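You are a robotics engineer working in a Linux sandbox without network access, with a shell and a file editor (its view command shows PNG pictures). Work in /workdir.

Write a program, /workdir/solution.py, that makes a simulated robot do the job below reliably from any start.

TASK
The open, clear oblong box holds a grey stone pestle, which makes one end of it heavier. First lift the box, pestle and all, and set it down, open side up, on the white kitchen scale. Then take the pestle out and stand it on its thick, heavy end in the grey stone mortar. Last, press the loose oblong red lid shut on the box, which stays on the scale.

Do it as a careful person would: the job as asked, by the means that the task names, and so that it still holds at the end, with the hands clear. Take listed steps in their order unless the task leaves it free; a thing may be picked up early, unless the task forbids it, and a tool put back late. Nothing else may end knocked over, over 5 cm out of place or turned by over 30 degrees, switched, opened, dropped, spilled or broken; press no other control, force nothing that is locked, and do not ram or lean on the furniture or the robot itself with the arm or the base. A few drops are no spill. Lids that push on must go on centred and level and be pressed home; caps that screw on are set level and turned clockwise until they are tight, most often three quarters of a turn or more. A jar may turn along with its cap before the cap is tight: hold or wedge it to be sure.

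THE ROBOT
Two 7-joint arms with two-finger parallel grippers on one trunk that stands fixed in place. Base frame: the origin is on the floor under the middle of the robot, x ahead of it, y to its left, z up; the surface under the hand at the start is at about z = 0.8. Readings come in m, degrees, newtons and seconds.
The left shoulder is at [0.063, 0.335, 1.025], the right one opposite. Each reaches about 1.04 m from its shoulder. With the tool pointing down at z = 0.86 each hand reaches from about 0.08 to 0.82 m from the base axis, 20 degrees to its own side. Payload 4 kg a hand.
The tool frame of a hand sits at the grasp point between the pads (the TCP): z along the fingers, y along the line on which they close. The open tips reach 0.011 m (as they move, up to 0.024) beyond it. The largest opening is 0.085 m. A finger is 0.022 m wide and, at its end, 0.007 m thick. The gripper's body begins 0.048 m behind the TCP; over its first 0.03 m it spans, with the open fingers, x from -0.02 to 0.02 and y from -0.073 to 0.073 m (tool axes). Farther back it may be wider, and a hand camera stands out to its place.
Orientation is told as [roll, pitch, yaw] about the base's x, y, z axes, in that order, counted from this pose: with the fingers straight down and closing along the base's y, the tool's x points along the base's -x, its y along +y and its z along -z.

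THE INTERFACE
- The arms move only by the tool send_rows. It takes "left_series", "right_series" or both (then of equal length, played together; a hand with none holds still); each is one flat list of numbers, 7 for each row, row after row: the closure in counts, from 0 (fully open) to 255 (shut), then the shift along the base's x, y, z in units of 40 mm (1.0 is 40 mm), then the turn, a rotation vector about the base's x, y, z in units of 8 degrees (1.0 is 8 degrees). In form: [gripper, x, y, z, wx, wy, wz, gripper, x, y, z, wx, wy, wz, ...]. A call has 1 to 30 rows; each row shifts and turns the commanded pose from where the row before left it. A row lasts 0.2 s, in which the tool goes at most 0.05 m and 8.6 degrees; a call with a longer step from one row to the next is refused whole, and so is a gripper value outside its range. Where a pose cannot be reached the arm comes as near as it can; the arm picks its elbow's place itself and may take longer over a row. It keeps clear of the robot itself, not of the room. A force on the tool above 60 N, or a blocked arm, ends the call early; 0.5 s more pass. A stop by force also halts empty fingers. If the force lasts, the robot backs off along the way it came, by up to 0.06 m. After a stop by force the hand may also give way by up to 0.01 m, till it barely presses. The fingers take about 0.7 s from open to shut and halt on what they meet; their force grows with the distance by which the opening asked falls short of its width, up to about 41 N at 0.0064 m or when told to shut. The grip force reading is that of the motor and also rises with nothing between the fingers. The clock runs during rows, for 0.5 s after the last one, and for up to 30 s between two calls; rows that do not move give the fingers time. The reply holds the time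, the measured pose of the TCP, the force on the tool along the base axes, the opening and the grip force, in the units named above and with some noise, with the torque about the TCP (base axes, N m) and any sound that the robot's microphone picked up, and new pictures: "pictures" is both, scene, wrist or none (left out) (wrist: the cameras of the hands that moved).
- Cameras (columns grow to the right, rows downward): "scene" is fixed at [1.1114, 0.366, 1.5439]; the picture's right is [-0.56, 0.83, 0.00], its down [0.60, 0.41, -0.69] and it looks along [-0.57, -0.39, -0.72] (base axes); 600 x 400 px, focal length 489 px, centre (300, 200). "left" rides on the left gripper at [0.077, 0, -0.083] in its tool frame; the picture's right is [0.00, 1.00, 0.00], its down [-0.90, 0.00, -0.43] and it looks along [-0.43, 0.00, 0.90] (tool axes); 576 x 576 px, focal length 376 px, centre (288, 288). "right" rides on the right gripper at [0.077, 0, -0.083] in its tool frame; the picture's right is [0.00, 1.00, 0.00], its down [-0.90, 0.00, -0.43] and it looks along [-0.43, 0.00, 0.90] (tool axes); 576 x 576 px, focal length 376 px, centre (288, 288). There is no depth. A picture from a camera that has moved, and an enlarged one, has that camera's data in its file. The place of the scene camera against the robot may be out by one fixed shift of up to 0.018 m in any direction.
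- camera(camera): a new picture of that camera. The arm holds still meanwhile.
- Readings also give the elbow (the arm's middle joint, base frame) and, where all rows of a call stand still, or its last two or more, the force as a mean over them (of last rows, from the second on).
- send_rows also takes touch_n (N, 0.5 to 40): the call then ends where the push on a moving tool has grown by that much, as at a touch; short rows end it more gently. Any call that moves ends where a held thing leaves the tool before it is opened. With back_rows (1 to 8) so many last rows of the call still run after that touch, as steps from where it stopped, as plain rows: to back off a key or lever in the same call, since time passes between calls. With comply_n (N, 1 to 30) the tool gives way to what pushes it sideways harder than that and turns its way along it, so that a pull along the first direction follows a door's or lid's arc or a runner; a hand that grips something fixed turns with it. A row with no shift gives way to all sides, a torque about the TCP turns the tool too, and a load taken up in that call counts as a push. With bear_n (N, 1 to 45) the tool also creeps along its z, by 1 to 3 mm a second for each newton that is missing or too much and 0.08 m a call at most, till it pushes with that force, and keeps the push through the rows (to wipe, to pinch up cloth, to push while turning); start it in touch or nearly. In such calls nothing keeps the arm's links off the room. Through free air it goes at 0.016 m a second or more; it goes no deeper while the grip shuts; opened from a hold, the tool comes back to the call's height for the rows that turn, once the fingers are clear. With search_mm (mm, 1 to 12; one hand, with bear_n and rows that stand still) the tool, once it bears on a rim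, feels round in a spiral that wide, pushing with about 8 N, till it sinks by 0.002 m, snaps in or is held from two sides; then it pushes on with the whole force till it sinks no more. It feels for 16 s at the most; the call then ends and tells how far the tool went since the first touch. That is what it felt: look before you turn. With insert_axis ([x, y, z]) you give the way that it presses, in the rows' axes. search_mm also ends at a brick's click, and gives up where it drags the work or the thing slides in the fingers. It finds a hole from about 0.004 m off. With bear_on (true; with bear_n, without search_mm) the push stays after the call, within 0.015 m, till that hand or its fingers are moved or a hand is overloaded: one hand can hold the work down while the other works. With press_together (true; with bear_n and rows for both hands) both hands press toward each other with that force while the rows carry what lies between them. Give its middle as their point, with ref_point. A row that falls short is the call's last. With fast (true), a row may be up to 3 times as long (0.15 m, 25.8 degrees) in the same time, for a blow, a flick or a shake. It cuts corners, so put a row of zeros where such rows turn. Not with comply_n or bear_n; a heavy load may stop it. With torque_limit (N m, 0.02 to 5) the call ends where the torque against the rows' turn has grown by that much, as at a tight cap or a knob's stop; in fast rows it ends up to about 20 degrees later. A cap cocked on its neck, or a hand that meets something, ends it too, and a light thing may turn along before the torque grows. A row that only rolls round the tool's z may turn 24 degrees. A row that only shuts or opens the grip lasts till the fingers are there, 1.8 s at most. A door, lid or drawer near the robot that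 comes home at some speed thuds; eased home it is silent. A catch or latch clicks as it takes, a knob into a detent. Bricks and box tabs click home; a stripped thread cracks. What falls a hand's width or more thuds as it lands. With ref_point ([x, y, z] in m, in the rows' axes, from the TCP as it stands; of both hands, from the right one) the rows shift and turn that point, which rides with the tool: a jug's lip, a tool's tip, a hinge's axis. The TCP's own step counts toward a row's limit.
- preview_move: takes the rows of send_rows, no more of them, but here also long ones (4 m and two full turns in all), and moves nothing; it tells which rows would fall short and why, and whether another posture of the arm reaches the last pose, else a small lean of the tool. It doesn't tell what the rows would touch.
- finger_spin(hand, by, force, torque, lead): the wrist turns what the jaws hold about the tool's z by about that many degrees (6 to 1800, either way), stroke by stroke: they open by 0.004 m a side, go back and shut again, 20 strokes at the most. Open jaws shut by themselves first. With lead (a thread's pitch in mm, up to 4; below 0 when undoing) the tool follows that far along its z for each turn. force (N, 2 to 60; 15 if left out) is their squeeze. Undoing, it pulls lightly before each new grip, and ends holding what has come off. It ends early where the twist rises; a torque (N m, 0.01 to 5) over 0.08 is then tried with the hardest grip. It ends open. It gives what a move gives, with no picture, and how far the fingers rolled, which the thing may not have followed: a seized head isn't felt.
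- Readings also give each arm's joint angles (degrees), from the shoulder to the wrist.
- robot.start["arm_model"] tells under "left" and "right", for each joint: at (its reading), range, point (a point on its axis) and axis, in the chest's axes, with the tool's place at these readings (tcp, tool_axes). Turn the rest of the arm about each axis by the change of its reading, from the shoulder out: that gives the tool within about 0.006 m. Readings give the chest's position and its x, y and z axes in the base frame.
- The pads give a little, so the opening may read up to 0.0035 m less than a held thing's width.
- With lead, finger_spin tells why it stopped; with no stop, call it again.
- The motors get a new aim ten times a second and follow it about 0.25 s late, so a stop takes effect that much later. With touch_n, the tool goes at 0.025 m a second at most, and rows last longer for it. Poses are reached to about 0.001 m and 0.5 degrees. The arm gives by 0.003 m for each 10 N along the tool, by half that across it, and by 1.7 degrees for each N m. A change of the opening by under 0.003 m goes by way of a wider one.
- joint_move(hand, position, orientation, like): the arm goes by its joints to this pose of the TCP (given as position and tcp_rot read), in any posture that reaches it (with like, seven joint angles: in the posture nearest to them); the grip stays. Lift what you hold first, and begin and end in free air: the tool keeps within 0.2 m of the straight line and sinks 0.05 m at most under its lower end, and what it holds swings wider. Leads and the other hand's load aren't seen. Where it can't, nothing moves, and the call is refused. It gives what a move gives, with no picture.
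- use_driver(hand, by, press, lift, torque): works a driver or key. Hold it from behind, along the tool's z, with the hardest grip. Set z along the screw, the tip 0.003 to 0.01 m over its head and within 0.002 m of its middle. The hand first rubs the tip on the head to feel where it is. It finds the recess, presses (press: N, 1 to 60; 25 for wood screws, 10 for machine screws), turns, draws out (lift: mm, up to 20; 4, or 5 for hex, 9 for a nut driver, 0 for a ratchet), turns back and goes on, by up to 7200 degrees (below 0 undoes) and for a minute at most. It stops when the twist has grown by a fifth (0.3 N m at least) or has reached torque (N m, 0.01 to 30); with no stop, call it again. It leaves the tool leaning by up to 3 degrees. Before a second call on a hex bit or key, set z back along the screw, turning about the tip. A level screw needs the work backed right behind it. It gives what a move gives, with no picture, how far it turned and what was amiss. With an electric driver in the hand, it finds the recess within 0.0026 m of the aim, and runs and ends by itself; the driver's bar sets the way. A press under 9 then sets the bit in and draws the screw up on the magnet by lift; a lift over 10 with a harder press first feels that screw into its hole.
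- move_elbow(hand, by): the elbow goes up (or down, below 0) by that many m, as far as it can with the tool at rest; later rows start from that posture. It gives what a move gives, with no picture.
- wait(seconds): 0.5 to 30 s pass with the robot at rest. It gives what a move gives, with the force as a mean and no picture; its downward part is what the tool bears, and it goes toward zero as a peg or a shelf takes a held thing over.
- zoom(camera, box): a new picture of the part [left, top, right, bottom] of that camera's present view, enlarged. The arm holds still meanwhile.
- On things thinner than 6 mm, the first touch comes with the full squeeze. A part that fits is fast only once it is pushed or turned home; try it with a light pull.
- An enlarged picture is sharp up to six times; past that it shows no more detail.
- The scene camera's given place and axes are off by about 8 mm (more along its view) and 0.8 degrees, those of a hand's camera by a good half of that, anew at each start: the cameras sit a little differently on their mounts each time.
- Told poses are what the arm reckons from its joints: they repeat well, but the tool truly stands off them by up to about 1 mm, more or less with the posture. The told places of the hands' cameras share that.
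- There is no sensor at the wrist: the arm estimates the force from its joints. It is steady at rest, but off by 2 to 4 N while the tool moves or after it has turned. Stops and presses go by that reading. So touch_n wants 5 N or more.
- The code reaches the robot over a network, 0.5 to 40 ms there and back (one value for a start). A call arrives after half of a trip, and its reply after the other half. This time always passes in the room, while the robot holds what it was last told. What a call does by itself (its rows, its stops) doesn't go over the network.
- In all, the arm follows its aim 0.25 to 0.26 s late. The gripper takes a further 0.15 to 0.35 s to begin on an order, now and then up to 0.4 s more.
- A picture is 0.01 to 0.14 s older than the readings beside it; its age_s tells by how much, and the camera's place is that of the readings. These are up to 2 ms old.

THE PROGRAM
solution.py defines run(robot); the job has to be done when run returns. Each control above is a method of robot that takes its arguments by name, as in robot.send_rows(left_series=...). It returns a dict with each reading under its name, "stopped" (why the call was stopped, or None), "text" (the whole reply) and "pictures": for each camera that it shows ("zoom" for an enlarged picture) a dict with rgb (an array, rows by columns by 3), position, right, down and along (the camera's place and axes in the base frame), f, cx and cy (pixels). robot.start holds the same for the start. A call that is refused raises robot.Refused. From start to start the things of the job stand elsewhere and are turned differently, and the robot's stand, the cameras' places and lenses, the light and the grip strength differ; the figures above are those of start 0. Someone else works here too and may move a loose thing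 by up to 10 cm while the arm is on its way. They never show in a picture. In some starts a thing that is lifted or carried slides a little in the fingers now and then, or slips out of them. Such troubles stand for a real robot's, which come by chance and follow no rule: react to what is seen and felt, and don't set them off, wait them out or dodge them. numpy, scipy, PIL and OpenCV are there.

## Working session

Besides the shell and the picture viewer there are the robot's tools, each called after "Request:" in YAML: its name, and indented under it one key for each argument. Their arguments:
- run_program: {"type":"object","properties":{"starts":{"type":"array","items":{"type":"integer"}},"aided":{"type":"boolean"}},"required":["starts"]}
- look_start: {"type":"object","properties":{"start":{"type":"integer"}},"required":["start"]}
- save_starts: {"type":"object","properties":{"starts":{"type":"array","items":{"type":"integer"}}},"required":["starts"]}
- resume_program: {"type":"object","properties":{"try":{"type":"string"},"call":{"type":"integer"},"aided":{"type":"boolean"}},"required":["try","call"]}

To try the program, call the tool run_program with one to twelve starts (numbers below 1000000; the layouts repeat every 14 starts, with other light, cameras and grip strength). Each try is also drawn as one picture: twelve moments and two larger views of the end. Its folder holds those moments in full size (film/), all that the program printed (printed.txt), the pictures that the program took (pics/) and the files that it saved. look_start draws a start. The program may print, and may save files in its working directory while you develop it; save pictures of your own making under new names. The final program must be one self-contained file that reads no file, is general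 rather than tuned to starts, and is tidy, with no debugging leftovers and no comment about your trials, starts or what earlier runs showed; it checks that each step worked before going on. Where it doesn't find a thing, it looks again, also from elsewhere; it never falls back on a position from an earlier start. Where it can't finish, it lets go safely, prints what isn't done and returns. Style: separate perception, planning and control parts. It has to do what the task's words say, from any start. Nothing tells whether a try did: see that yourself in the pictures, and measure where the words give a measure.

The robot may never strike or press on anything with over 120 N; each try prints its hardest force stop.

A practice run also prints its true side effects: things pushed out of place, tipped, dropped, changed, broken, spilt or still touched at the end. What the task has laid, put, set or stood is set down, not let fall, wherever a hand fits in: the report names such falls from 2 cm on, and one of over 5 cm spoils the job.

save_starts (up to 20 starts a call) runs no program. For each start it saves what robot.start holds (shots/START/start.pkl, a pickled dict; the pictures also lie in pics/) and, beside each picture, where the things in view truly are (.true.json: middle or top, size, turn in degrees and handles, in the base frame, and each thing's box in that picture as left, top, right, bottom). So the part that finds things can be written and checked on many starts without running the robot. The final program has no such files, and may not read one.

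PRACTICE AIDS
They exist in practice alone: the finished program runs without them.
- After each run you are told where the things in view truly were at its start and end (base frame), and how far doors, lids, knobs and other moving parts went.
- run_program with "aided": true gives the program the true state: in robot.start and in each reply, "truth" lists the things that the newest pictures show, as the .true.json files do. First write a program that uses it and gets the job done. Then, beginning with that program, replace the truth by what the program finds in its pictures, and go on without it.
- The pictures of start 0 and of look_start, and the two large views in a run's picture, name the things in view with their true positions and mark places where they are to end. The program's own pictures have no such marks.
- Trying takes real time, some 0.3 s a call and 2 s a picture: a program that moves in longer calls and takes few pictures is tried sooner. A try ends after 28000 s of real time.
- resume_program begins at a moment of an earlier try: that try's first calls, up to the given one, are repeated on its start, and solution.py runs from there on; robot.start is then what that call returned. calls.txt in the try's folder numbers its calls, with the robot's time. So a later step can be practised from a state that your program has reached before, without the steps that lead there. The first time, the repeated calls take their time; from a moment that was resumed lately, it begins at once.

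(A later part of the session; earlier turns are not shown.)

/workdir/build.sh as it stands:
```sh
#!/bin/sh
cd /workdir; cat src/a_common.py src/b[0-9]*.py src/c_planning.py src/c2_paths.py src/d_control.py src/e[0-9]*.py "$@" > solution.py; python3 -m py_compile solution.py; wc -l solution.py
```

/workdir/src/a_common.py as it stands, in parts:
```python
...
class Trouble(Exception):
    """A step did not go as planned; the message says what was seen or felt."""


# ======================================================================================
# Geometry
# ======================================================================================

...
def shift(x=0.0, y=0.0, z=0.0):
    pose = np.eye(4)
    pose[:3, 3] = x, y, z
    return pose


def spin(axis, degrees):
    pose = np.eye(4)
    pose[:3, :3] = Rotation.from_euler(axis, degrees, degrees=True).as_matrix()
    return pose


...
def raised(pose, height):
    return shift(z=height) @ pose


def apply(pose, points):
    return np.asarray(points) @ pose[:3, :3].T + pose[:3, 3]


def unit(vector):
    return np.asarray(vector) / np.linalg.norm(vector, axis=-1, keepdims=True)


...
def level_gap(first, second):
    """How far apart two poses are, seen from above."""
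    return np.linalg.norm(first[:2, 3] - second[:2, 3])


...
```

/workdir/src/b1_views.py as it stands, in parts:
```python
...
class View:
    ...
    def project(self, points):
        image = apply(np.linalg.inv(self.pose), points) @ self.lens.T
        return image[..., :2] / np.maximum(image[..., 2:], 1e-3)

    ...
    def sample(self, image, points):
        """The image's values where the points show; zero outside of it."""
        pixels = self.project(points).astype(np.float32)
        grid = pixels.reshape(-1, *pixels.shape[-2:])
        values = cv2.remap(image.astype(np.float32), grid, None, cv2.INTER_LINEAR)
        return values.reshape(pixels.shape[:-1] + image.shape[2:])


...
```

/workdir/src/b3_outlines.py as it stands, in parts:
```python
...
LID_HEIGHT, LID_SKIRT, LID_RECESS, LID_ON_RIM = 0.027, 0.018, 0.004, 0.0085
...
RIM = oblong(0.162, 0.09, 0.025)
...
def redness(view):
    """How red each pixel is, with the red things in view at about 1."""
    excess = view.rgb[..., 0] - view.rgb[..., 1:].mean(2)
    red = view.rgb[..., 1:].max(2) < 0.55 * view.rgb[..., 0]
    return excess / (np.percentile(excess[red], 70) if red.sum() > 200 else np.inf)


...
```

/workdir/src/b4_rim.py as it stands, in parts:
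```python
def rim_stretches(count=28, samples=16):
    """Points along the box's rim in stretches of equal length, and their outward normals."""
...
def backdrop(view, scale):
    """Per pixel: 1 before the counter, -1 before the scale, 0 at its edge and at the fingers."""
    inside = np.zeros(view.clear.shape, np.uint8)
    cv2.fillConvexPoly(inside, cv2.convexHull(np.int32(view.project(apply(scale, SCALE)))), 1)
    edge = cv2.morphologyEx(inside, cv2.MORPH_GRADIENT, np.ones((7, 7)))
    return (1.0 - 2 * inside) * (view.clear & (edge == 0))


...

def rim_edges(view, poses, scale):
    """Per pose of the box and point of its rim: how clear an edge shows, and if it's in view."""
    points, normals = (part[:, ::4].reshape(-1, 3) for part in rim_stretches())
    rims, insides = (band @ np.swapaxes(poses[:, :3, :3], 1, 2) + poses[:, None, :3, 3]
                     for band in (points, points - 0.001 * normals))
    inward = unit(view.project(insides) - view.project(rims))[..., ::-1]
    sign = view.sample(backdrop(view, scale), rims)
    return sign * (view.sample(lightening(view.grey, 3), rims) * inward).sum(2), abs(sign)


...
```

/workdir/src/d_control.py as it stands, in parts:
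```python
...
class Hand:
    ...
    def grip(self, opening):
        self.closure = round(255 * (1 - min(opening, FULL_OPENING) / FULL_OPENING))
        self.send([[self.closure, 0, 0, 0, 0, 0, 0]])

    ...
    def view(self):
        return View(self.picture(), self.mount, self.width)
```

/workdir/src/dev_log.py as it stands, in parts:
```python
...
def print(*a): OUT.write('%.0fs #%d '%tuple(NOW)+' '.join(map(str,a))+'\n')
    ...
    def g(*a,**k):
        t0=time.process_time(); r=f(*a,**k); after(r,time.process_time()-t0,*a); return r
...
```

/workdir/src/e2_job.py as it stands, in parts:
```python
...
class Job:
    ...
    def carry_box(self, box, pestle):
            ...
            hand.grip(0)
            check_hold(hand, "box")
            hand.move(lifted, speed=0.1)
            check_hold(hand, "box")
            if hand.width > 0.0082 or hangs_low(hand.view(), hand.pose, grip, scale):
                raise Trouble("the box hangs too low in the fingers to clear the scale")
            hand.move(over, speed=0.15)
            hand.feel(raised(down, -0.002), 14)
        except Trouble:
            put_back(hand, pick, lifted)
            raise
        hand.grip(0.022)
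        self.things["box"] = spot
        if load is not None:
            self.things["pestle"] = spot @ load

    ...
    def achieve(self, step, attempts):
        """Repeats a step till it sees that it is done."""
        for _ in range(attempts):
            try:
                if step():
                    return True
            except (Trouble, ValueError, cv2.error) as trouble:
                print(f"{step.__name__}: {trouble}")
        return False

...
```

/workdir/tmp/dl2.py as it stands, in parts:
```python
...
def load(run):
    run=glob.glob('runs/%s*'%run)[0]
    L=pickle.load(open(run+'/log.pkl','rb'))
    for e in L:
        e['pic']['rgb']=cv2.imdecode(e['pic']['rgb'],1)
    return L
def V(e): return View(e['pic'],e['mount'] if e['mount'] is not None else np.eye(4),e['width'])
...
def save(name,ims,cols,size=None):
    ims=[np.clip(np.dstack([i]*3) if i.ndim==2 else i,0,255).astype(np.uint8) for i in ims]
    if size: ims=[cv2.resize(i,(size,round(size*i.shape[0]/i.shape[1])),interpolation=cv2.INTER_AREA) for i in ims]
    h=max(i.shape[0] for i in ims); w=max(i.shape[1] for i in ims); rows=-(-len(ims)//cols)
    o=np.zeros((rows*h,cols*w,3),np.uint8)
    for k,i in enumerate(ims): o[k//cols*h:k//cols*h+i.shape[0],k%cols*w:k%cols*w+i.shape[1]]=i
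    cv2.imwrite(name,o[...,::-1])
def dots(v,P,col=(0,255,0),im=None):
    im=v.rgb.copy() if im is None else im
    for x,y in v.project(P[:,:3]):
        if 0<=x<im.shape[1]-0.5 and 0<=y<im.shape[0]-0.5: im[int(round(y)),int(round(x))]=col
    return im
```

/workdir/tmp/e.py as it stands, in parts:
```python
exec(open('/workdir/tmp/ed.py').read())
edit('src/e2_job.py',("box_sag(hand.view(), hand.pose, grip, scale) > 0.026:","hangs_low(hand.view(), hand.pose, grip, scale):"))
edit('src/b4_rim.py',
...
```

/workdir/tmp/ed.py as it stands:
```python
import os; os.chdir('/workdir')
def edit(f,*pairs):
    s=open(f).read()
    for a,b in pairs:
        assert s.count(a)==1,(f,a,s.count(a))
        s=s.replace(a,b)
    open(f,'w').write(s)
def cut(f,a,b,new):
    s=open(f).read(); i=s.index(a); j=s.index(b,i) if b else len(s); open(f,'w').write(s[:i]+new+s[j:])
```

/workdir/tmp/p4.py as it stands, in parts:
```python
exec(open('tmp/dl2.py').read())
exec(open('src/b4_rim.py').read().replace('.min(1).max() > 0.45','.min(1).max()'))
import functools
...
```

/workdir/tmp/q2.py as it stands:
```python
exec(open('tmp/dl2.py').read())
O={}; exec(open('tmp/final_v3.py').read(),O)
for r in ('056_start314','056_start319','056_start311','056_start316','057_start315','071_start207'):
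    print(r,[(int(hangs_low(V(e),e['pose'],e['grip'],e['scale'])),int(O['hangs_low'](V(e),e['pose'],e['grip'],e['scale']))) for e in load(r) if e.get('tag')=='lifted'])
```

Request:
run_program:
  starts: [214,313,208,211,315]
  aided: true

```text
start 214: the program ran to its end; ended at 394 s after 229 calls; force stops 0; side effects: none; picture: runs/075_start214/film.png
truly, at the start (base frame, m): food box middle [0.717, 0.154, 0.83], turned -139.0 degrees; kitchen scale pan top [0.593, -0.055, 0.818], turned -135.0 degrees; pestle middle [0.717, 0.153, 0.843], turned -130.0 degrees; mortar top [0.994, -0.109, 0.824], turned 133.0 degrees; tongs middle [0.417, -0.184, 0.815], turned -43.0 degrees; kitchen scale tare button middle [0.48, -0.021, 0.819], slid to -0.0 (shut 0.0, open 0.002); kitchen scale middle [0.58, -0.042, 0.809], turned -135.0 degrees; soup spoon middle [0.605, -0.265, 0.809], turned -131.0 degrees; bean tub lid middle [0.781, -0.237, 0.897], turned -135.0 degrees; bean tub middle [0.781, -0.237, 0.85], turned -135.0 degrees; steel mixing bowl middle [0.693, -0.41, 0.845], turned -135.0 degrees
truly, at the end (base frame, m): food box middle [0.604, -0.053, 0.848], turned 106.0 degrees; pestle middle [0.987, -0.109, 0.899], turned -4.0 degrees; mortar top [0.994, -0.109, 0.824], turned 133.0 degrees; bean tub lid middle [0.781, -0.237, 0.897], turned -135.0 degrees; starch tub lid middle [0.898, -0.332, 0.897], turned -135.0 degrees; bean tub middle [0.781, -0.237, 0.85], turned -135.0 degrees; mortar middle [0.994, -0.109, 0.845], turned 133.0 degrees; starch tub middle [0.898, -0.332, 0.85], turned -135.0 degrees; lid middle [0.604, -0.053, 0.877], turned -74.0 degrees; steel mixing bowl middle [0.693, -0.41, 0.845], turned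 -135.0 degrees; kitchen scale middle [0.58, -0.042, 0.809], turned -135.0 degrees; soup spoon middle [0.605, -0.265, 0.809], turned -131.0 degrees
truly, parts that move: kitchen scale tare button slides from 0 (shut) to 2 (open) mm: -0 at the start, -0 to -0 on the way, -0 at the end
394s #229 The job is done.

start 313: the program ran to its end; ended at 377 s after 223 calls; force stops 0; side effects: none; picture: runs/075_start313/film.png
truly, at the start (base frame, m): food box middle [0.647, 0.225, 0.83], turned -139.0 degrees; kitchen scale pan top [0.522, 0.016, 0.818], turned -135.0 degrees; pestle middle [0.646, 0.224, 0.843], turned -130.0 degrees; mortar top [0.906, 0.042, 0.824], turned 125.0 degrees; tongs middle [0.347, -0.114, 0.815], turned -43.0 degrees; soup spoon middle [0.534, -0.194, 0.809], turned -131.0 degrees; kitchen scale middle [0.509, 0.028, 0.809], turned -135.0 degrees; kitchen scale tare button middle [0.409, 0.05, 0.819], slid to -0.0 (shut 0.0, open 0.002); bean tub lid middle [0.711, -0.166, 0.897], turned -135.0 degrees; bean tub middle [0.711, -0.166, 0.85], turned -135.0 degrees; steel mixing bowl middle [0.622, -0.339, 0.845], turned -135.0 degrees; leaf shred middle [0.724, 0.389, 0.801]; leaf shred middle [0.73, 0.381, 0.801]; lid middle [0.757, 0.092, 0.818], turned -135.0 degrees; starch tub lid middle [0.827, -0.262, 0.897], turned -135.0 degrees
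truly, at the end (base frame, m): food box middle [0.529, 0.022, 0.848], turned -44.0 degrees; pestle middle [0.898, 0.037, 0.899], turned 25.0 degrees; mortar top [0.906, 0.042, 0.824], turned 125.0 degrees; bean tub lid middle [0.711, -0.166, 0.897], turned -135.0 degrees; mortar middle [0.906, 0.042, 0.845], turned 125.0 degrees; bean tub middle [0.711, -0.166, 0.85], turned -135.0 degrees; lid middle [0.529, 0.022, 0.877], turned -44.0 degrees; starch tub lid middle [0.827, -0.262, 0.897], turned -135.0 degrees; kitchen scale middle [0.509, 0.028, 0.809], turned -135.0 degrees; starch tub middle [0.827, -0.262, 0.85], turned -135.0 degrees; glass paste bowl middle [0.888, 0.292, 0.832], turned -135.0 degrees; bean paste lump middle [0.92, 0.275, 0.812]; soup spoon middle [0.534, -0.194, 0.809], turned -131.0 degrees; bean paste lump middle [0.907, 0.311, 0.811]; steel mixing bowl middle [0.622, -0.339, 0.845], turned -135.0 degrees; leaf shred middle [0.73, 0.381, 0.801]
truly, parts that move: kitchen scale tare button slides from 0 (shut) to 2 (open) mm: -0 at the start, -0 to -0 on the way, -0 at the end
377s #223 The job is done.

start 208: the program ran to its end; ended at 623 s after 374 calls; force stops 0; side effects: none; picture: runs/075_start208/film.png
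truly, at the start (base frame, m): food box middle [0.647, 0.225, 0.83], turned -139.0 degrees; kitchen scale pan top [0.522, 0.016, 0.818], turned -135.0 degrees; pestle middle [0.646, 0.224, 0.843], turned -130.0 degrees; mortar top [0.91, -0.086, 0.824], turned 157.0 degrees; tongs middle [0.347, -0.114, 0.815], turned -43.0 degrees; soup spoon middle [0.534, -0.194, 0.809], turned -131.0 degrees; kitchen scale tare button middle [0.409, 0.05, 0.819], slid to -0.0 (shut 0.0, open 0.002); kitchen scale middle [0.509, 0.028, 0.809], turned -135.0 degrees; bean tub lid middle [0.711, -0.166, 0.897], turned -135.0 degrees; bean tub middle [0.711, -0.166, 0.85], turned -135.0 degrees; leaf shred middle [0.724, 0.389, 0.801]; leaf shred middle [0.73, 0.381, 0.801]; steel mixing bowl middle [0.622, -0.339, 0.845], turned -135.0 degrees; lid middle [0.757, 0.092, 0.818], turned -135.0 degrees
truly, at the end (base frame, m): food box middle [0.525, 0.007, 0.848], turned -44.0 degrees; pestle middle [0.903, -0.082, 0.899], turned -20.0 degrees; mortar top [0.91, -0.086, 0.824], turned 157.0 degrees; bean tub lid middle [0.711, -0.166, 0.897], turned -135.0 degrees; mortar middle [0.91, -0.086, 0.845], turned 157.0 degrees; bean tub middle [0.711, -0.166, 0.85], turned -135.0 degrees; lid middle [0.525, 0.007, 0.877], turned 136.0 degrees; starch tub lid middle [0.827, -0.262, 0.897], turned -135.0 degrees; starch tub middle [0.827, -0.262, 0.85], turned -135.0 degrees; kitchen scale middle [0.509, 0.028, 0.809], turned -135.0 degrees; glass paste bowl middle [0.888, 0.292, 0.832], turned -135.0 degrees; bean paste lump middle [0.92, 0.275, 0.812]; soup spoon middle [0.534, -0.194, 0.809], turned -131.0 degrees; bean paste lump middle [0.907, 0.311, 0.811]; steel mixing bowl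 middle [0.622, -0.339, 0.845], turned -135.0 degrees
truly, parts that move: kitchen scale tare button slides from 0 (shut) to 2 (open) mm: -0 at the start, -0 to -0 on the way, -0 at the end
622s #373 The job is done.

start 211: the program ran to its end; ended at 401 s after 245 calls; force stops 0; side effects: none; picture: runs/075_start211/film.png
truly, at the start (base frame, m): food box middle [0.682, 0.19, 0.83], turned -139.0 degrees; kitchen scale pan top [0.557, -0.02, 0.818], turned -135.0 degrees; pestle middle [0.682, 0.188, 0.843], turned -130.0 degrees; mortar top [0.891, -0.119, 0.824], turned -55.0 degrees; tongs middle [0.382, -0.149, 0.815], turned -43.0 degrees; kitchen scale tare button middle [0.445, 0.015, 0.819], slid to -0.0 (shut 0.0, open 0.002); kitchen scale middle [0.544, -0.007, 0.809], turned -135.0 degrees; soup spoon middle [0.569, -0.23, 0.809], turned -131.0 degrees; bean tub lid middle [0.746, -0.201, 0.897], turned -135.0 degrees; bean tub middle [0.746, -0.201, 0.85], turned -135.0 degrees; steel mixing bowl middle [0.658, -0.375, 0.845], turned -135.0 degrees
truly, at the end (base frame, m): food box middle [0.564, -0.011, 0.848], turned 105.0 degrees; pestle middle [0.882, -0.109, 0.899], turned -36.0 degrees; mortar top [0.891, -0.119, 0.824], turned -55.0 degrees; bean tub lid middle [0.746, -0.201, 0.897], turned -135.0 degrees; bean tub middle [0.746, -0.201, 0.85], turned -135.0 degrees; lid middle [0.564, -0.011, 0.877], turned -75.0 degrees; mortar middle [0.891, -0.119, 0.845], turned -55.0 degrees; starch tub lid middle [0.863, -0.297, 0.897], turned -135.0 degrees; starch tub middle [0.863, -0.297, 0.85], turned -135.0 degrees; kitchen scale middle [0.545, -0.007, 0.809], turned -135.0 degrees; soup spoon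 middle [0.569, -0.23, 0.809], turned -131.0 degrees; steel mixing bowl middle [0.658, -0.375, 0.845], turned -135.0 degrees; kitchen scale tare button middle [0.445, 0.015, 0.819], slid to -0.0 (shut 0.0, open 0.002); tongs middle [0.382, -0.149, 0.815], turned -43.0 degrees
truly, parts that move: kitchen scale tare button slides from 0 (shut) to 2 (open) mm: -0 at the start, -0 to -0 on the way, -0 at the end
401s #245 The job is done.

start 315: the program ran to its end; ended at 400 s after 238 calls; force stops 0; side effects: none; picture: runs/075_start315/film.png
truly, at the start (base frame, m): food box middle [0.717, 0.225, 0.83], turned -139.0 degrees; kitchen scale pan top [0.593, 0.016, 0.818], turned -135.0 degrees; pestle middle [0.717, 0.224, 0.843], turned -130.0 degrees; mortar top [0.977, 0.023, 0.824], turned 165.0 degrees; tongs middle [0.417, -0.114, 0.815], turned -43.0 degrees; kitchen scale tare button middle [0.48, 0.05, 0.819], slid to -0.0 (shut 0.0, open 0.002); soup spoon middle [0.605, -0.194, 0.809], turned -131.0 degrees; kitchen scale middle [0.58, 0.028, 0.809], turned -135.0 degrees; bean tub lid middle [0.781, -0.166, 0.897], turned -135.0 degrees; steel mixing bowl middle [0.693, -0.339, 0.845], turned -135.0 degrees; bean tub middle [0.781, -0.166, 0.85], turned -135.0 degrees
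truly, at the end (base frame, m): food box middle [0.588, 0.02, 0.848], turned -105.0 degrees; kitchen scale pan top [0.593, 0.016, 0.818], turned -135.0 degrees; pestle middle [0.97, 0.026, 0.899], turned -23.0 degrees; mortar top [0.977, 0.023, 0.824], turned 166.0 degrees; mortar middle [0.977, 0.023, 0.845], turned 166.0 degrees; bean tub lid middle [0.781, -0.166, 0.897], turned -135.0 degrees; lid middle [0.588, 0.02, 0.877], turned -105.0 degrees; glass paste bowl middle [0.959, 0.292, 0.832], turned -135.0 degrees; bean tub middle [0.781, -0.166, 0.85], turned -135.0 degrees; bean paste lump middle [0.991, 0.275, 0.812]; kitchen scale middle [0.58, 0.028, 0.809], turned -135.0 degrees; bean paste lump middle [0.978, 0.311, 0.811]; leaf shred middle [0.8, 0.381, 0.801]; leaf shred middle [0.795, 0.389, 0.801]; starch tub lid middle [0.898, -0.262, 0.897], turned -135.0 degrees; starch tub middle [0.898, -0.262, 0.85], turned -135.0 degrees
truly, parts that move: kitchen scale tare button slides from 0 (shut) to 2 (open) mm: -0 at the start, -0 to -0 on the way, -0 at the end
400s #238 The job is done.
```

```bash
cd /workdir; ./build.sh; for r in runs/075*; do echo $r; grep "FAKE\|PEEK\|: the \|feel 10\|truth lid\|see lid\|nudge\|feel 8" $r/out.txt | cut -c1-150; done
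```

```text
1681 solution.py
runs/075_start208
140s #86   feel 8 False [-0.3 -0.4  0.1] F [1.7 0.9 1.3]
196s #119   feel 8 False [-0.1  0.2  0.9] F [0.3 1.6 2.4]
217s #126    stop send_rows row 26 (right hand): the force on the tool changed by as much as was asked; the commanded
247s #145 see lid [0.7575 0.0921 0.8275] yaw 45.0 tilt 0.8  err [0.5 0.1 0.7] 0.0 true tilt 0  (0.3s)
269s #158 FAKE (0.03, 0)
288s #168   PEEK True box [0.5022 0.036  0.8773] yaw 135.7 tilt 0.0  err [-20.8  22.   -1.2] -0.3 true tilt 0
296s #171   feel 10 False [ 0.5 -0.3 -0.7] F [0.5 1.1 1.3]
297s #172    truth lid [0.496, 0.035, 0.881] 136.0 6 box [0.521, 0.012, 0.848] -44.0 0
307s #180 see lid [0.4961 0.036  0.889 ] yaw 136.0 tilt 5.8  err [ 0.1  1.  -0.8] 0.0 true tilt 6  (0.2s)
318s #186 STEP nudge None
328s #194 see lid [0.5039 0.029  0.8891] yaw 136.2 tilt 5.8  err [-0.1  1.  -1.7] 0.2 true tilt 5  (0.2s)
340s #200 STEP nudge None
349s #208 see lid [0.5123 0.0212 0.8895] yaw 136.1 tilt 5.3  err [ 0.3  1.2 -1.3] 0.1 true tilt 5  (0.3s)
363s #215    stop send_rows row 5 (left hand): the force on the tool changed by as much as was asked; the commanded p
371s #219   feel 10 False [0.2 0.9 1. ] F [-1.   0.7  3. ]
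373s #220    truth lid [0.651, 0.229, 0.818] -140.0 0 box [0.526, 0.007, 0.848] -44.0 0
383s #228 see lid [0.6506 0.2286 0.8275] yaw 40.0 tilt 0.3  err [1.6 0.6 0.7] -0.0 true tilt 0  (0.5s)
421s #249    stop send_rows row 9 (left hand): the held thing left the tool; the commanded pose is now the measured o
422s #250 shut_box: the left hand was stopped in row 9 (left hand): the held thing left the tool; the commanded pose is now the measured one
431s #258 see lid [0.6309 0.2136 0.8276] yaw 36.6 tilt 0.8  err [ 0.9 -0.4  0.8] -0.4 true tilt 0  (0.3s)
468s #279    stop send_rows row 10 (left hand): the held thing left the tool; the commanded pose is now the measured 
470s #280 shut_box: the left hand was stopped in row 10 (left hand): the held thing left the tool; the commanded pose is now the measured one
478s #288 see lid [0.5972 0.1986 0.8282] yaw 33.6 tilt 0.9  err [0.2 0.6 1.4] -0.4 true tilt 0  (0.3s)
516s #309    stop send_rows row 9 (left hand): the held thing left the tool; the commanded pose is now the measured o
517s #310 shut_box: the left hand was stopped in row 9 (left hand): the held thing left the tool; the commanded pose is now the measured one
526s #318 see lid [0.5778 0.1875 0.8366] yaw 28.7 tilt 7.0  err [2.8 0.5 0.8] -0.3 true tilt 6  (0.6s)
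568s #341   PEEK True box [0.5264 0.0072 0.8773] yaw 136.0 tilt 0.0  err [ 0.4  0.2 -1.2] -0.0 true tilt 0
576s #343    stop send_rows row 30 (left hand): the force on the tool changed by as much as was asked; the commanded 
576s #343   feel 10 True [4.1 4.5 8.7] F [-1.4  1.9  2.3]
577s #344    truth lid [0.526, 0.008, 0.882] 136.0 4 box [0.525, 0.008, 0.849] -44.0 0
589s #352 see lid [0.5257 0.0081 0.8864] yaw 136.2 tilt 0.7  err [ 0.7  0.1 -1.4] 0.2 true tilt 0  (0.3s)
615s #367 see lid [0.5263 0.0073 0.8851] yaw 136.1 tilt 0.6  err [ 1.3  0.3 -0.7] 0.1 true tilt 0  (0.3s)
runs/075_start211
139s #86   feel 8 False [-0.2  0.4 -0.5] F [-1.3 -0.7 -1.5]
196s #119   feel 8 False [ 1.2 -0.5  3. ] F [-0.1 -3.   5.4]
215s #125    stop send_rows row 30 (right hand): the force on the tool changed by as much as was asked; the commanded
238s #142 see lid NONE far (0.1s)
247s #148 see lid [0.7942 0.0584 0.8277] yaw 44.5 tilt 1.8  err [2.2 1.4 0.9] -0.5 true tilt 0 far (0.3s)
254s #154 see lid [0.7934 0.0571 0.8278] yaw 44.5 tilt 0.1  err [1.4 0.1 1. ] -0.5 true tilt 0  (0.3s)
276s #168 FAKE (-0.02, 0.005)
292s #178   PEEK False box [0.5577 0.0062 0.8781] yaw -74.8 tilt 0.0  err [-0.3 22.2 -0.4] 0.2 true tilt 0
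301s #182 shut_box: the box no longer shows where the lid is to go
311s #190 see lid [0.7989 0.0639 0.8263] yaw 44.7 tilt 0.3  err [ 0.9  0.9 -0.5] -0.3 true tilt 0  (0.3s)
351s #213   PEEK True box [ 0.5581 -0.0143  0.8781] yaw -74.9 tilt 0.0  err [ 0.1  1.7 -0.4] 0.1 true tilt 0
359s #215   feel 10 False [0.3 0.2 0.8] F [1.7 0.4 1.4]
360s #216    truth lid [0.564, -0.012, 0.88] -75.0 1 box [0.564, -0.011, 0.849] 105.0 0
368s #224 see lid [ 0.5643 -0.011   0.8859] yaw 105.2 tilt 1.1  err [ 0.3  1.  -1.9] 0.2 true tilt 0  (0.3s)
394s #239 see lid [ 0.5639 -0.0105  0.8847] yaw 105.1 tilt 1.0  err [-0.1  0.5 -1.1] 0.1 true tilt 0  (0.3s)
runs/075_start214
133s #80   feel 8 False [-1.  -0.4 -0.8] F [ 0.2  3.3 -0.4]
192s #113   feel 8 False [0.9 0.2 2. ] F [ 0.2 -2.1  3.6]
213s #119    stop send_rows row 30 (right hand): the force on the tool changed by as much as was asked; the commanded
239s #137 see lid [0.8294 0.0221 0.8276] yaw 45.1 tilt 0.9  err [2.4 1.1 0.8] 0.1 true tilt 0  (0.2s)
263s #152 FAKE (-0.01, -0.025)
280s #162   PEEK False box [ 0.5708 -0.0487  0.8783] yaw -74.1 tilt 0.0  err [-27.2   4.3  -0.2] -0.1 true tilt 0
290s #166 shut_box: the box no longer shows where the lid is to go
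300s #174 see lid [0.8281 0.023  0.8275] yaw 44.8 tilt 1.1  err [ 0.1 -0.   0.7] -0.2 true tilt 0  (0.2s)
340s #197   PEEK True box [ 0.598  -0.052   0.8783] yaw -74.1 tilt 0.0  err [-0.   1.  -0.2] -0.1 true tilt 0
347s #199   feel 10 False [ 0.4 -0.4  0.4] F [ 0.9 -1.5 -0.2]
349s #200    truth lid [0.603, -0.053, 0.879] -74.0 0 box [0.603, -0.053, 0.848] 106.0 0
361s #208 see lid [ 0.6054 -0.0531  0.8869] yaw 106.3 tilt 0.7  err [ 2.4 -0.1 -0.9] 0.3 true tilt 0  (0.3s)
386s #223 see lid [ 0.606  -0.053   0.8857] yaw 106.4 tilt 0.6  err [ 2.  -0.  -0.1] 0.4 true tilt 0  (0.3s)
runs/075_start313
121s #74   feel 8 False [-0.  -0.  -0.8] F [0.6 0.6 1.2]
178s #107   feel 8 False [0.3 0.2 0.5] F [0.4 1.  0.6]
197s #113    stop send_rows row 30 (right hand): the force on the tool changed by as much as was asked; the commanded
227s #132 see lid [0.7566 0.0936 0.8282] yaw 45.1 tilt 1.1  err [-0.4  1.6  1.4] 0.1 true tilt 0  (0.4s)
249s #145 FAKE (-0.01, -0.025)
267s #155   PEEK False box [0.4989 0.0067 0.8789] yaw -44.3 tilt 0.0  err [-24.1 -10.3   0.4] -0.3 true tilt 0
277s #159 shut_box: the box no longer shows where the lid is to go
286s #167 see lid [0.7571 0.0952 0.8292] yaw 45.5 tilt 1.7  err [0.1 2.2 2.4] 0.5 true tilt 0  (0.2s)
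326s #190   PEEK True box [0.5234 0.0174 0.8789] yaw -44.2 tilt 0.0  err [0.4 0.4 0.4] -0.2 true tilt 0
334s #193   feel 10 False [ 0.3 -0.4  0.3] F [1.1 1.2 1.3]
335s #194    truth lid [0.528, 0.022, 0.88] -44.0 2 box [0.528, 0.022, 0.849] -44.0 0
345s #202 see lid [0.5283 0.0231 0.8875] yaw 135.7 tilt 0.4  err [ 0.3  1.1 -0.3] -0.3 true tilt 0  (0.3s)
370s #217 see lid [0.5287 0.0229 0.8863] yaw 135.7 tilt 0.2  err [-0.3  0.9  0.5] -0.3 true tilt 0  (0.2s)
runs/075_start315
108s #65   feel 8 False [ 0.  -0.1 -0.1] F [-2.2  0.3 -0.3]
116s #71    stop send_rows row 8 (left hand): the force on the tool changed by as much as was asked; the commanded p
160s #92   feel 8 False [-0.  -0.1  0.3] F [ 0.6 -3.8  1.5]
165s #98    stop send_rows row 5 (left hand): the force on the tool changed by as much as was asked; the commanded p
211s #123   feel 8 False [0.5 0.1 0.8] F [-1.1 -0.6  1.3]
229s #129    stop send_rows row 28 (left hand): the force on the tool changed by as much as was asked; the commanded 
253s #147 see lid [0.828  0.0918 0.8278] yaw 44.8 tilt 1.1  err [ 1.  -0.2  1. ] -0.2 true tilt 0  (0.2s)
272s #160 FAKE (-0.02, 0.005)
289s #170   PEEK False box [ 0.5825 -0.0034  0.8792] yaw 74.6 tilt 0.0  err [-11.5 -19.4   0.7] -0.4 true tilt 0
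300s #174 shut_box: the box no longer shows where the lid is to go
311s #182 see lid [0.8256 0.0874 0.8272] yaw 45.3 tilt 0.7  err [ 0.6 -0.6  0.4] 0.3 true tilt 0  (0.3s)
348s #205   PEEK True box [0.5925 0.0148 0.8792] yaw 74.4 tilt 0.0  err [-1.5 -1.2  0.7] -0.6 true tilt 0
356s #208   feel 10 False [-0.5 -0.8 -0.4] F [1.2 0.3 1.4]
357s #209    truth lid [0.588, 0.02, 0.879] -105.0 0 box [0.588, 0.02, 0.848] -105.0 0
367s #217 see lid [0.5881 0.0205 0.8866] yaw 74.5 tilt 1.4  err [ 0.1  0.5 -1.2] -0.5 true tilt 0  (0.3s)
393s #232 see lid [0.5884 0.0205 0.8853] yaw 74.5 tilt 0.4  err [ 0.4  0.5 -0.5] -0.5 true tilt 0  (0.4s)
```

```bash
cd /workdir; cat > tmp/p6.py <<'EOF'
exec(open('tmp/dl2.py').read())
ims=[]
facing = rim_stretches()[1][:, ::4, :2].reshape(-1, 2) ** 2 > 0.6
for run in sorted(glob.glob('runs/075*')):
    for e in [e for e in load(run[5:]) if e.get('tag')=='peek']:
        v=V(e); box=e['box']
        v.clear &= ~ndimage.binary_dilation(redness(v) > 0.3, iterations=4)
        plays = [shift(0.001 * along, 0.001 * across) for along, across in product(range(-2, 3), range(-1, 2))]
        edges, seen = rim_edges(v, box @ plays, e['scale'])
        s=edges @ facing / np.maximum(seen @ facing, 6); k=s.min(1).argmax()
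        xs=np.arange(-50,51)
        ed,se=rim_edges(v, box@[shift(0.001*x) for x in xs], e['scale'])
        pr=(ed@facing/np.maximum(se@facing,6))[:,0]; su=(ed-0.5*se).sum(1)
        print(run[-3:],e['n'],s[k].round(2),(seen@facing)[k].round(0),'best along',xs[pr.argmax()],pr.max().round(2),'| support near %.1f far %.1f at %d'%(su[abs(xs)<3].max(),su[abs(xs)>5].max(),xs[abs(xs)>5][su[abs(xs)>5].argmax()]))
        ims.append(dots(v,apply(box,rim_stretches()[0].reshape(-1,3)))[:400])
save('tmp/m.png',ims[:6],2,576)
EOF
python3 tmp/p6.py
```

```text
208 168 [0.86 0.82] [16. 45.] best along -36 0.92 | support near 17.5 far 25.0 at -36
208 341 [0.46 0.57] [29. 46.] best along -28 0.66 | support near 26.2 far 19.1 at -28
211 178 [0.18 0.11] [19. 33.] best along 19 0.51 | support near -23.2 far -15.8 at -15
211 213 [0.82 1.09] [22. 33.] best along 0 0.82 | support near 28.2 far 7.6 at -6
214 162 [0.09 0.02] [16. 33.] best along -50 0.48 | support near -21.5 far -21.1 at 36
214 197 [1.19 1.11] [21. 32.] best along 1 1.19 | support near 36.1 far 6.4 at -6
313 155 [ 0.63 -0.17] [14. 44.] best along -1 0.68 | support near -29.4 far -28.6 at -50
313 190 [1.26 1.23] [26. 45.] best along 0 1.31 | support near 56.1 far 23.0 at -8
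315 170 [0.35 0.7 ] [21. 31.] best along 20 0.82 | support near -2.1 far 1.5 at 20
315 205 [0.87 0.87] [21. 32.] best along 1 0.87 | support near 21.2 far -3.0 at -29
```

View /workdir/tmp/m.png

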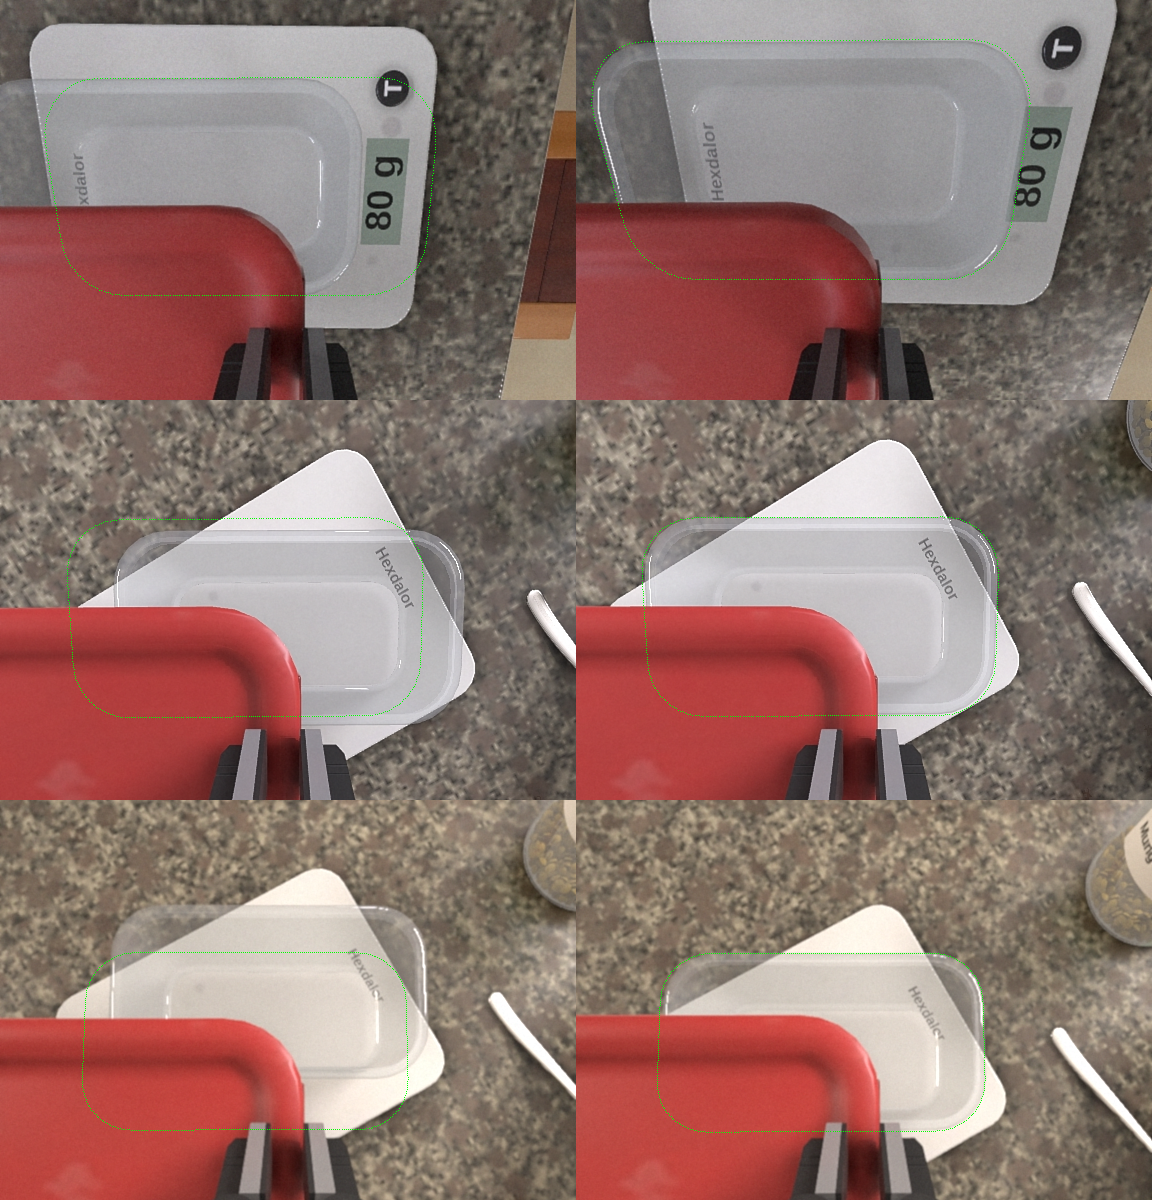

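```bash
cd /workdir; python3 - <<'EOF'
exec(open('tmp/ed.py').read())
cut('src/b4_rim.py','def rim_edges',None,'''def rim_support(view, poses, scale):
    """For each pose of the box, how much the view's edges speak for its rim or against it."""
    points, normals = (part[:, ::4].reshape(-1, 3) for part in rim_stretches())
    rims, insides = (band @ np.swapaxes(poses[:, :3, :3], 1, 2) + poses[:, None, :3, 3]
                     for band in (points, points - 0.001 * normals))
    inward = unit(view.project(insides) - view.project(rims))[..., ::-1]
    sign = view.sample(backdrop(view, scale), rims)
    edges = sign * (view.sample(lightening(view.grey, 3), rims) * inward).sum(2)
    return (edges - 0.6 * abs(sign)).sum(1)


def hangs_low(view, tool, grip, scale):
    """Whether the held box's rim clearly shows well below where a rigid grip would have it.

    A box that slips in the pinch first slides down to its lip and then swings down about that.
    """
    box, pinch, side = tool @ np.linalg.inv(grip), shift(*grip[:2, 3]), np.sign(grip[1, 3])
    slips = [shift(z=-0.003 * min(step, 9)) @ spin("x", side * (6 + 2 * max(step - 9, 0)))
             for step in range(-2, 27)]
    plays = [shift(0.0015 * along, 0.001 * across) @ spin("y", 4 * pitch)
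             for along, across, pitch in product(range(-2, 3), range(-2, 3), range(-5, 6))]
    poses = box @ pinch @ np.vstack(np.array(plays)[:, None] @ slips) @ np.linalg.inv(pinch)
    support = rim_support(view, poses, scale)
    low = (poses[:, 2, :3] @ RIM.T).min(1) + poses[:, 2, 3] < box[2, 3] - 0.026
    return support[low].max() > support[~low].max() + 2.5


def shows_past_lid(view, box, scale):
    """Whether the box's rim shows past the held lid, and better at that pose than further along."""
    view.clear &= ~ndimage.binary_dilation(redness(view) > 0.3, iterations=4)
    poses = box @ [shift(0.001 * along, 0.001 * across)
                   for along, across in product(range(-80, 81), range(-1, 2))]
    support = rim_support(view, poses, scale)
    return support.max() > 0 and level_gap(poses[support.argmax()], box) < 0.004
''')
EOF
cat > tmp/p7.py <<'EOF'
exec(open('tmp/dl2.py').read())
_l=lightening; C={}
def lightening(g,s):
    k=(float(g.sum()),s)
    if k not in C: C[k]=_l(g,s)
    return C[k]
rng=np.random.default_rng(0)
E=[]
for run in sorted(glob.glob('runs/075*')):
    P=[e for e in load(run[5:]) if e.get('tag')=='peek']
    print(run,'fake ->',shows_past_lid(V(P[0]),P[0]['box'],P[0]['scale'])); E.append((run,P[1],P[1]['box']))
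for run in ('071_start207','071_start204','071_start216'):
    L=[e for e in load(run) if e.get('tag')=='peek']
    E+=[(run,L[k],raised(L[k]['seat'],-LID_ON_RIM)) for k in (11,6,7)]
for run,e,box in E:
    v=V(e); f=lambda b:shows_past_lid(v,b,e['scale']); ok=f(box)
    xs=np.arange(-80,81); su=rim_support(v,box@[shift(0.001*x,0.001*y) for x in xs for y in (-1,0,1)],e['scale']).reshape(-1,3).max(1)
    ac=[round(x*1e3) for x in np.r_[-30:-3:2,4:30:2]*0.001 if f(box@shift(0,x))]
    r=sum(f(box@shift(*(rng.uniform(0.008,0.06)*unit(rng.normal(size=2))))@spin('z',rng.normal()*5)) for _ in range(20))
    print(run[-3:],ok,'near %.1f far %.1f'%(su[abs(xs)<4].max(),su[abs(xs)>=7].max()),'missed across',ac,'missed random',r)
EOF
python3 tmp/p7.py; python3 tmp/q2.py
```

```text
runs/075_start208 fake -> False
runs/075_start211 fake -> False
runs/075_start214 fake -> False
runs/075_start313 fake -> False
runs/075_start315 fake -> False
208 True near 18.2 far 13.7 missed across [] missed random 1
211 True near 22.4 far -1.3 missed across [-6, -4] missed random 0
214 True near 30.5 far -2.5 missed across [-6, -4] missed random 0
313 True near 48.7 far 16.6 missed across [-8, -6, -4] missed random 0
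315 True near 19.1 far -3.0 missed across [4, 6] missed random 0
207 True near 17.1 far 2.8 missed across [4, 6, 16, 18] missed random 1
207 True near 25.4 far 3.2 missed across [4, 6] missed random 0
207 True near 36.2 far -2.5 missed across [4, 6] missed random 0
204 True near 10.4 far 4.1 missed across [-22, -6, -4] missed random 0
204 True near 20.0 far 4.0 missed across [] missed random 0
204 True near 19.3 far -9.1 missed across [-28, -6, -4] missed random 0
216 True near 24.0 far 4.7 missed across [] missed random 0
216 True near 26.6 far 1.7 missed across [-6, -4] missed random 0
216 True near 29.3 far 6.2 missed across [-8, -6, -4] missed random 0
056_start314 [(0, 0), (0, 0), (0, 0), (1, 1), (1, 1), (1, 1)]
056_start319 [(0, 0), (0, 0), (1, 1), (1, 1), (1, 1), (1, 1)]
056_start311 [(0, 0), (0, 0), (1, 1), (1, 1), (1, 1), (1, 1)]
056_start316 [(0, 0), (0, 0), (0, 0), (1, 1), (1, 1), (1, 1)]
057_start315 [(0, 0)]
071_start207 [(0, 0)]
```

```bash
cd /workdir; python3 - <<'EOF'
exec(open('tmp/ed.py').read())
edit('src/a_common.py',('''felt."""

''','''felt."""


SETBACKS = (Trouble, ValueError, cv2.error)      # the last two from pictures that make no sense

'''))
s=open('src/e2_job.py').read()
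assert s.count('        except Trouble:\n            put_back')==3
s=s.replace('        except Trouble:\n            put_back','        except SETBACKS:\n            put_back').replace('except (Trouble, ValueError, cv2.error) as trouble','except SETBACKS as trouble')
open('src/e2_job.py','w').write(s)
EOF
./build.sh; awk 'length>100' solution.py; python3 tmp/unused.py | head -2; cp solution.py tmp/final_v4.py; diff tmp/final_v3.py solution.py | grep '^[>0-9]' | grep -v '^[0-9]' | cut -c3-; sed -n 14,30p solution.py
```

```text
1683 solution.py
unused ['_', '__init__', 'run']
undefined []
SETBACKS = (Trouble, ValueError, cv2.error)      # the last two from pictures that make no sense


FOOT = oblong(0.142, 0.074, 0.02, -BOX_HEIGHT)
    """Moves the rim in its plane onto the edges nearby; gives how well they agree, and its pose."""
def leanings(pose, scale):
    """The ways in which a box about there may lean on the scale's edge; none if it is not near."""
    centre, half = apply(np.linalg.inv(scale), pose[:3, 3]), SCALE.max(0) - 0.01
    outward = scale[:3, :2] @ (centre - np.clip(centre, -half, half))[:2]
    if not 0 < np.linalg.norm(outward) < 0.09:
        return []
    poses = [shift(*pose[:3, 3]) @ spin("zyz", [bearing(pose[:3, 0]) - downhill, lean, downhill])
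             for downhill, lean in product(bearing(outward) + np.r_[-30, 0, 30], range(9, 30, 5))]
    counter = scale[2, 3] - SCALE_HEIGHT
    return [raised(pose, counter - apply(pose, FOOT)[:, 2].min()) for pose in poses]


    """The box's pose within reach of the hint: on the counter, the scale or both; or None."""
    guesses = rough_rims(views, np.r_[hint[:2, 3], rim - SCALE_HEIGHT], reach, scale)
    guesses += [hint] + leanings(guesses[0], scale)
def rim_support(view, poses, scale):
    """For each pose of the box, how much the view's edges speak for its rim or against it."""
    points, normals = (part[:, ::4].reshape(-1, 3) for part in rim_stretches())
    rims, insides = (band @ np.swapaxes(poses[:, :3, :3], 1, 2) + poses[:, None, :3, 3]
                     for band in (points, points - 0.001 * normals))
    inward = unit(view.project(insides) - view.project(rims))[..., ::-1]
    sign = view.sample(backdrop(view, scale), rims)
    edges = sign * (view.sample(lightening(view.grey, 3), rims) * inward).sum(2)
    return (edges - 0.6 * abs(sign)).sum(1)


    support = rim_support(view, poses, scale)
    low = (poses[:, 2, :3] @ RIM.T).min(1) + poses[:, 2, 3] < box[2, 3] - 0.026
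def shows_past_lid(view, box, scale):
    """Whether the box's rim shows past the held lid, and better at that pose than further along."""
    view.clear &= ~ndimage.binary_dilation(redness(view) > 0.3, iterations=4)
    poses = box @ [shift(0.001 * along, 0.001 * across)
                   for along, across in product(range(-80, 81), range(-1, 2))]
    support = rim_support(view, poses, scale)
    return support.max() > 0 and level_gap(poses[support.argmax()], box) < 0.004


def box_grip(load, flip, lean):
    """The tool astride the long wall, by the load's weight and clear of it; in the box's frame."""
    weight, thick_end = apply(load, [[0.014, 0, 0], [0.05, 0, 0]])
    return shift(0.8 * weight[0], -np.copysign(0.041, thick_end[1]), -0.007) @ aim(flip, lean)
    """Viewing the box, over it, at it, lifted, over the spot, down on it, and clear again.

    A box that stands on the scale already is barely lifted.
    """
    height = spot[2, 3] + (0.014 if stands_level(box, spot[2, 3]) else 0.038)
    return [overhead(looking_at(box[:3, 3], 0.24, pick), floor), pick @ shift(z=-0.056), pick,
            levelled(box, height) @ grip, levelled(spot, height) @ grip, place,
            overhead(place, floor)]
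def pestle_costs(hands, places, mortar, obstacles, floor):
    """What it would cost to take the pestle to the mortar from each of these places."""
    grip = pestle_grips(places[0])[0]
    picks = [pestle_pick_path(pestle @ grip, floor) for pestle in places]
    costs = [hand.arm.routes(picks)[0] + crowding(picks, obstacles) + hand.handicap
             + (hand.arm.routes(stands)[0] + crowding(stands, obstacles)).min() for hand in hands]
    return np.minimum(np.min(costs, axis=0), 30)


def box_options(hands, box, load, scale, mortar, obstacles, floor):
    """Ways to take the box to the scale, as (spot, grip), with their paths and costs.

    The load is the pestle's pose in the box, or None; the costs count its way out too.
    """
    spots = [pan(scale) @ shift(z=BOX_HEIGHT) @ spin("z", yaw) for yaw in range(0, 360, 30)]
    if load is None:
        load, onward = np.eye(4), np.zeros(len(spots))
    else:
        onward = pestle_costs(hands, np.array(spots) @ load, mortar, obstacles, floor)
    holds = list(product((0, 180), (0, -15, 15, -30, 30)))
    options = [(spot, box_grip(load, *hold)) for spot in spots for hold in holds]
    paths = [box_path(box, spot, grip, floor) for spot, grip in options]
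    costs = np.add.outer(onward, [abs(lean) / 10 for _, lean in holds]).ravel()
    return options, paths, costs + crowding(paths, obstacles)
def hooking_on(seat, grip):
    It starts off to one side, where the camera sees the box past the lid. Tilted, the lid then
    hooks its far end over the rim, then one side. It keeps drawing the box along while it comes
    down, so that all of the play is on the side that is still to go on.
    stages = [(-0.06, -np.copysign(0.05, grip[1, 0]), 0.042, 0, 0),
              (-0.005, -0.0045, 0.042, 8, -7),
def lid_path(lid, seat, grip, onto_box, floor):
    """Over the seat, viewing that, viewing the lid, at it, lifted, the way down, and clear."""
    way = hooking_on(seat, grip) if onto_box else [raised(seat, z) for z in (0.1, 0.04, 0)]
def lid_options(lid, seats, onto_box, bystanders, box, floor):
    """Ways to take the lid to one of the seats, as (lid, seat, grip), with their paths and costs.
    for seat, lean, heading, end, turn in product(seats, leans, (90, 270), (0, 180), (0, 180)):
        path = lid_path(start, goal, grip, onto_box, floor)
                     + crowding([path[4:7]], bystanders, lid_balls(grip))[0])
def is_level(pose):
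    return tilt(pose) < 3.5


def stands_level(pose, height):
    return is_level(pose) and abs(pose[2, 3] - height) < 0.009


    return stands_level(box, scale[2, 3] + BOX_HEIGHT) and level_gap(box, pan(scale)) < 0.025
        self.homes = {}
        self.doubted = np.eye(4)
        self.homes.setdefault("box", box)
        load = np.linalg.inv(box) @ pestle if level_gap(pestle, box) < 0.05 else None
        options, paths, costs = box_options(place.hands, box, load, scale, self.things["mortar"],
                                            place.obstacles("mortar"), place.floor)
        route = best_route(place.hands, paths, costs)
        above, pick, lifted, over, down = box_path(like(seen, box), spot, grip, place.floor)[1:6]
        hand.move(above)
        except SETBACKS:
        if load is not None:
            self.things["pestle"] = spot @ load
        for opening in (0.038, 0.032):       # narrower, if a finger comes down on the box's rim
            hand.grip(opening)
            hand.move(facing, pick @ shift(z=-0.045))
            if not hand.feel(pick, 8) or apart(hand.pose, pick)[0] < 0.008:
                break
        else:
        except SETBACKS:
                spots = [levelled(home, place.counter + LID_HEIGHT) for home in self.homes.values()]
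                self.carry_lid(lid, spots, onto_box=False)
        self.homes.setdefault("lid", lid)
            self.carry_lid(lid, [raised(box, LID_ON_RIM)], onto_box=True)
    def carry_lid(self, lid, seats, onto_box):
        """Pinches the lid's raised rim and takes it to a seat, on the box or on the counter."""
        if stands_level(lid, place.counter + LID_HEIGHT):
        bystanders, box = place.obstacles("mortar", "pestle"), place.obstacles("box")
        options, paths, costs = lid_options(lid, seats, onto_box, bystanders, box, place.floor)
        pick, lifted, near, over, *way = lid_path(lid, seat, grip, onto_box, place.floor)[3:-1]
            hand.move(lifted, near)
            if onto_box:
                self.check_seat(hand, seat)
            hand.move(over)
        except SETBACKS:
    def check_seat(self, hand, seat):
        """A last look at the box. If it doesn't show, that counts only once for the same place."""
        if level_gap(seat, self.doubted) > 0.004:
            if not shows_past_lid(hand.view(), raised(seat, -LID_ON_RIM), self.things["scale"]):
                self.doubted = seat
                raise Trouble("the box no longer shows where the lid is to go")

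            except SETBACKS as trouble:
from scipy.optimize import least_squares
from scipy.spatial import KDTree
from scipy.spatial.transform import Rotation


class Trouble(Exception):
    """A step did not go as planned; the message says what was seen or felt."""


SETBACKS = (Trouble, ValueError, cv2.error)      # the last two from pictures that make no sense


# ======================================================================================
# Geometry
# ======================================================================================

UP = np.array([0.0, 0.0, 1.0])
```

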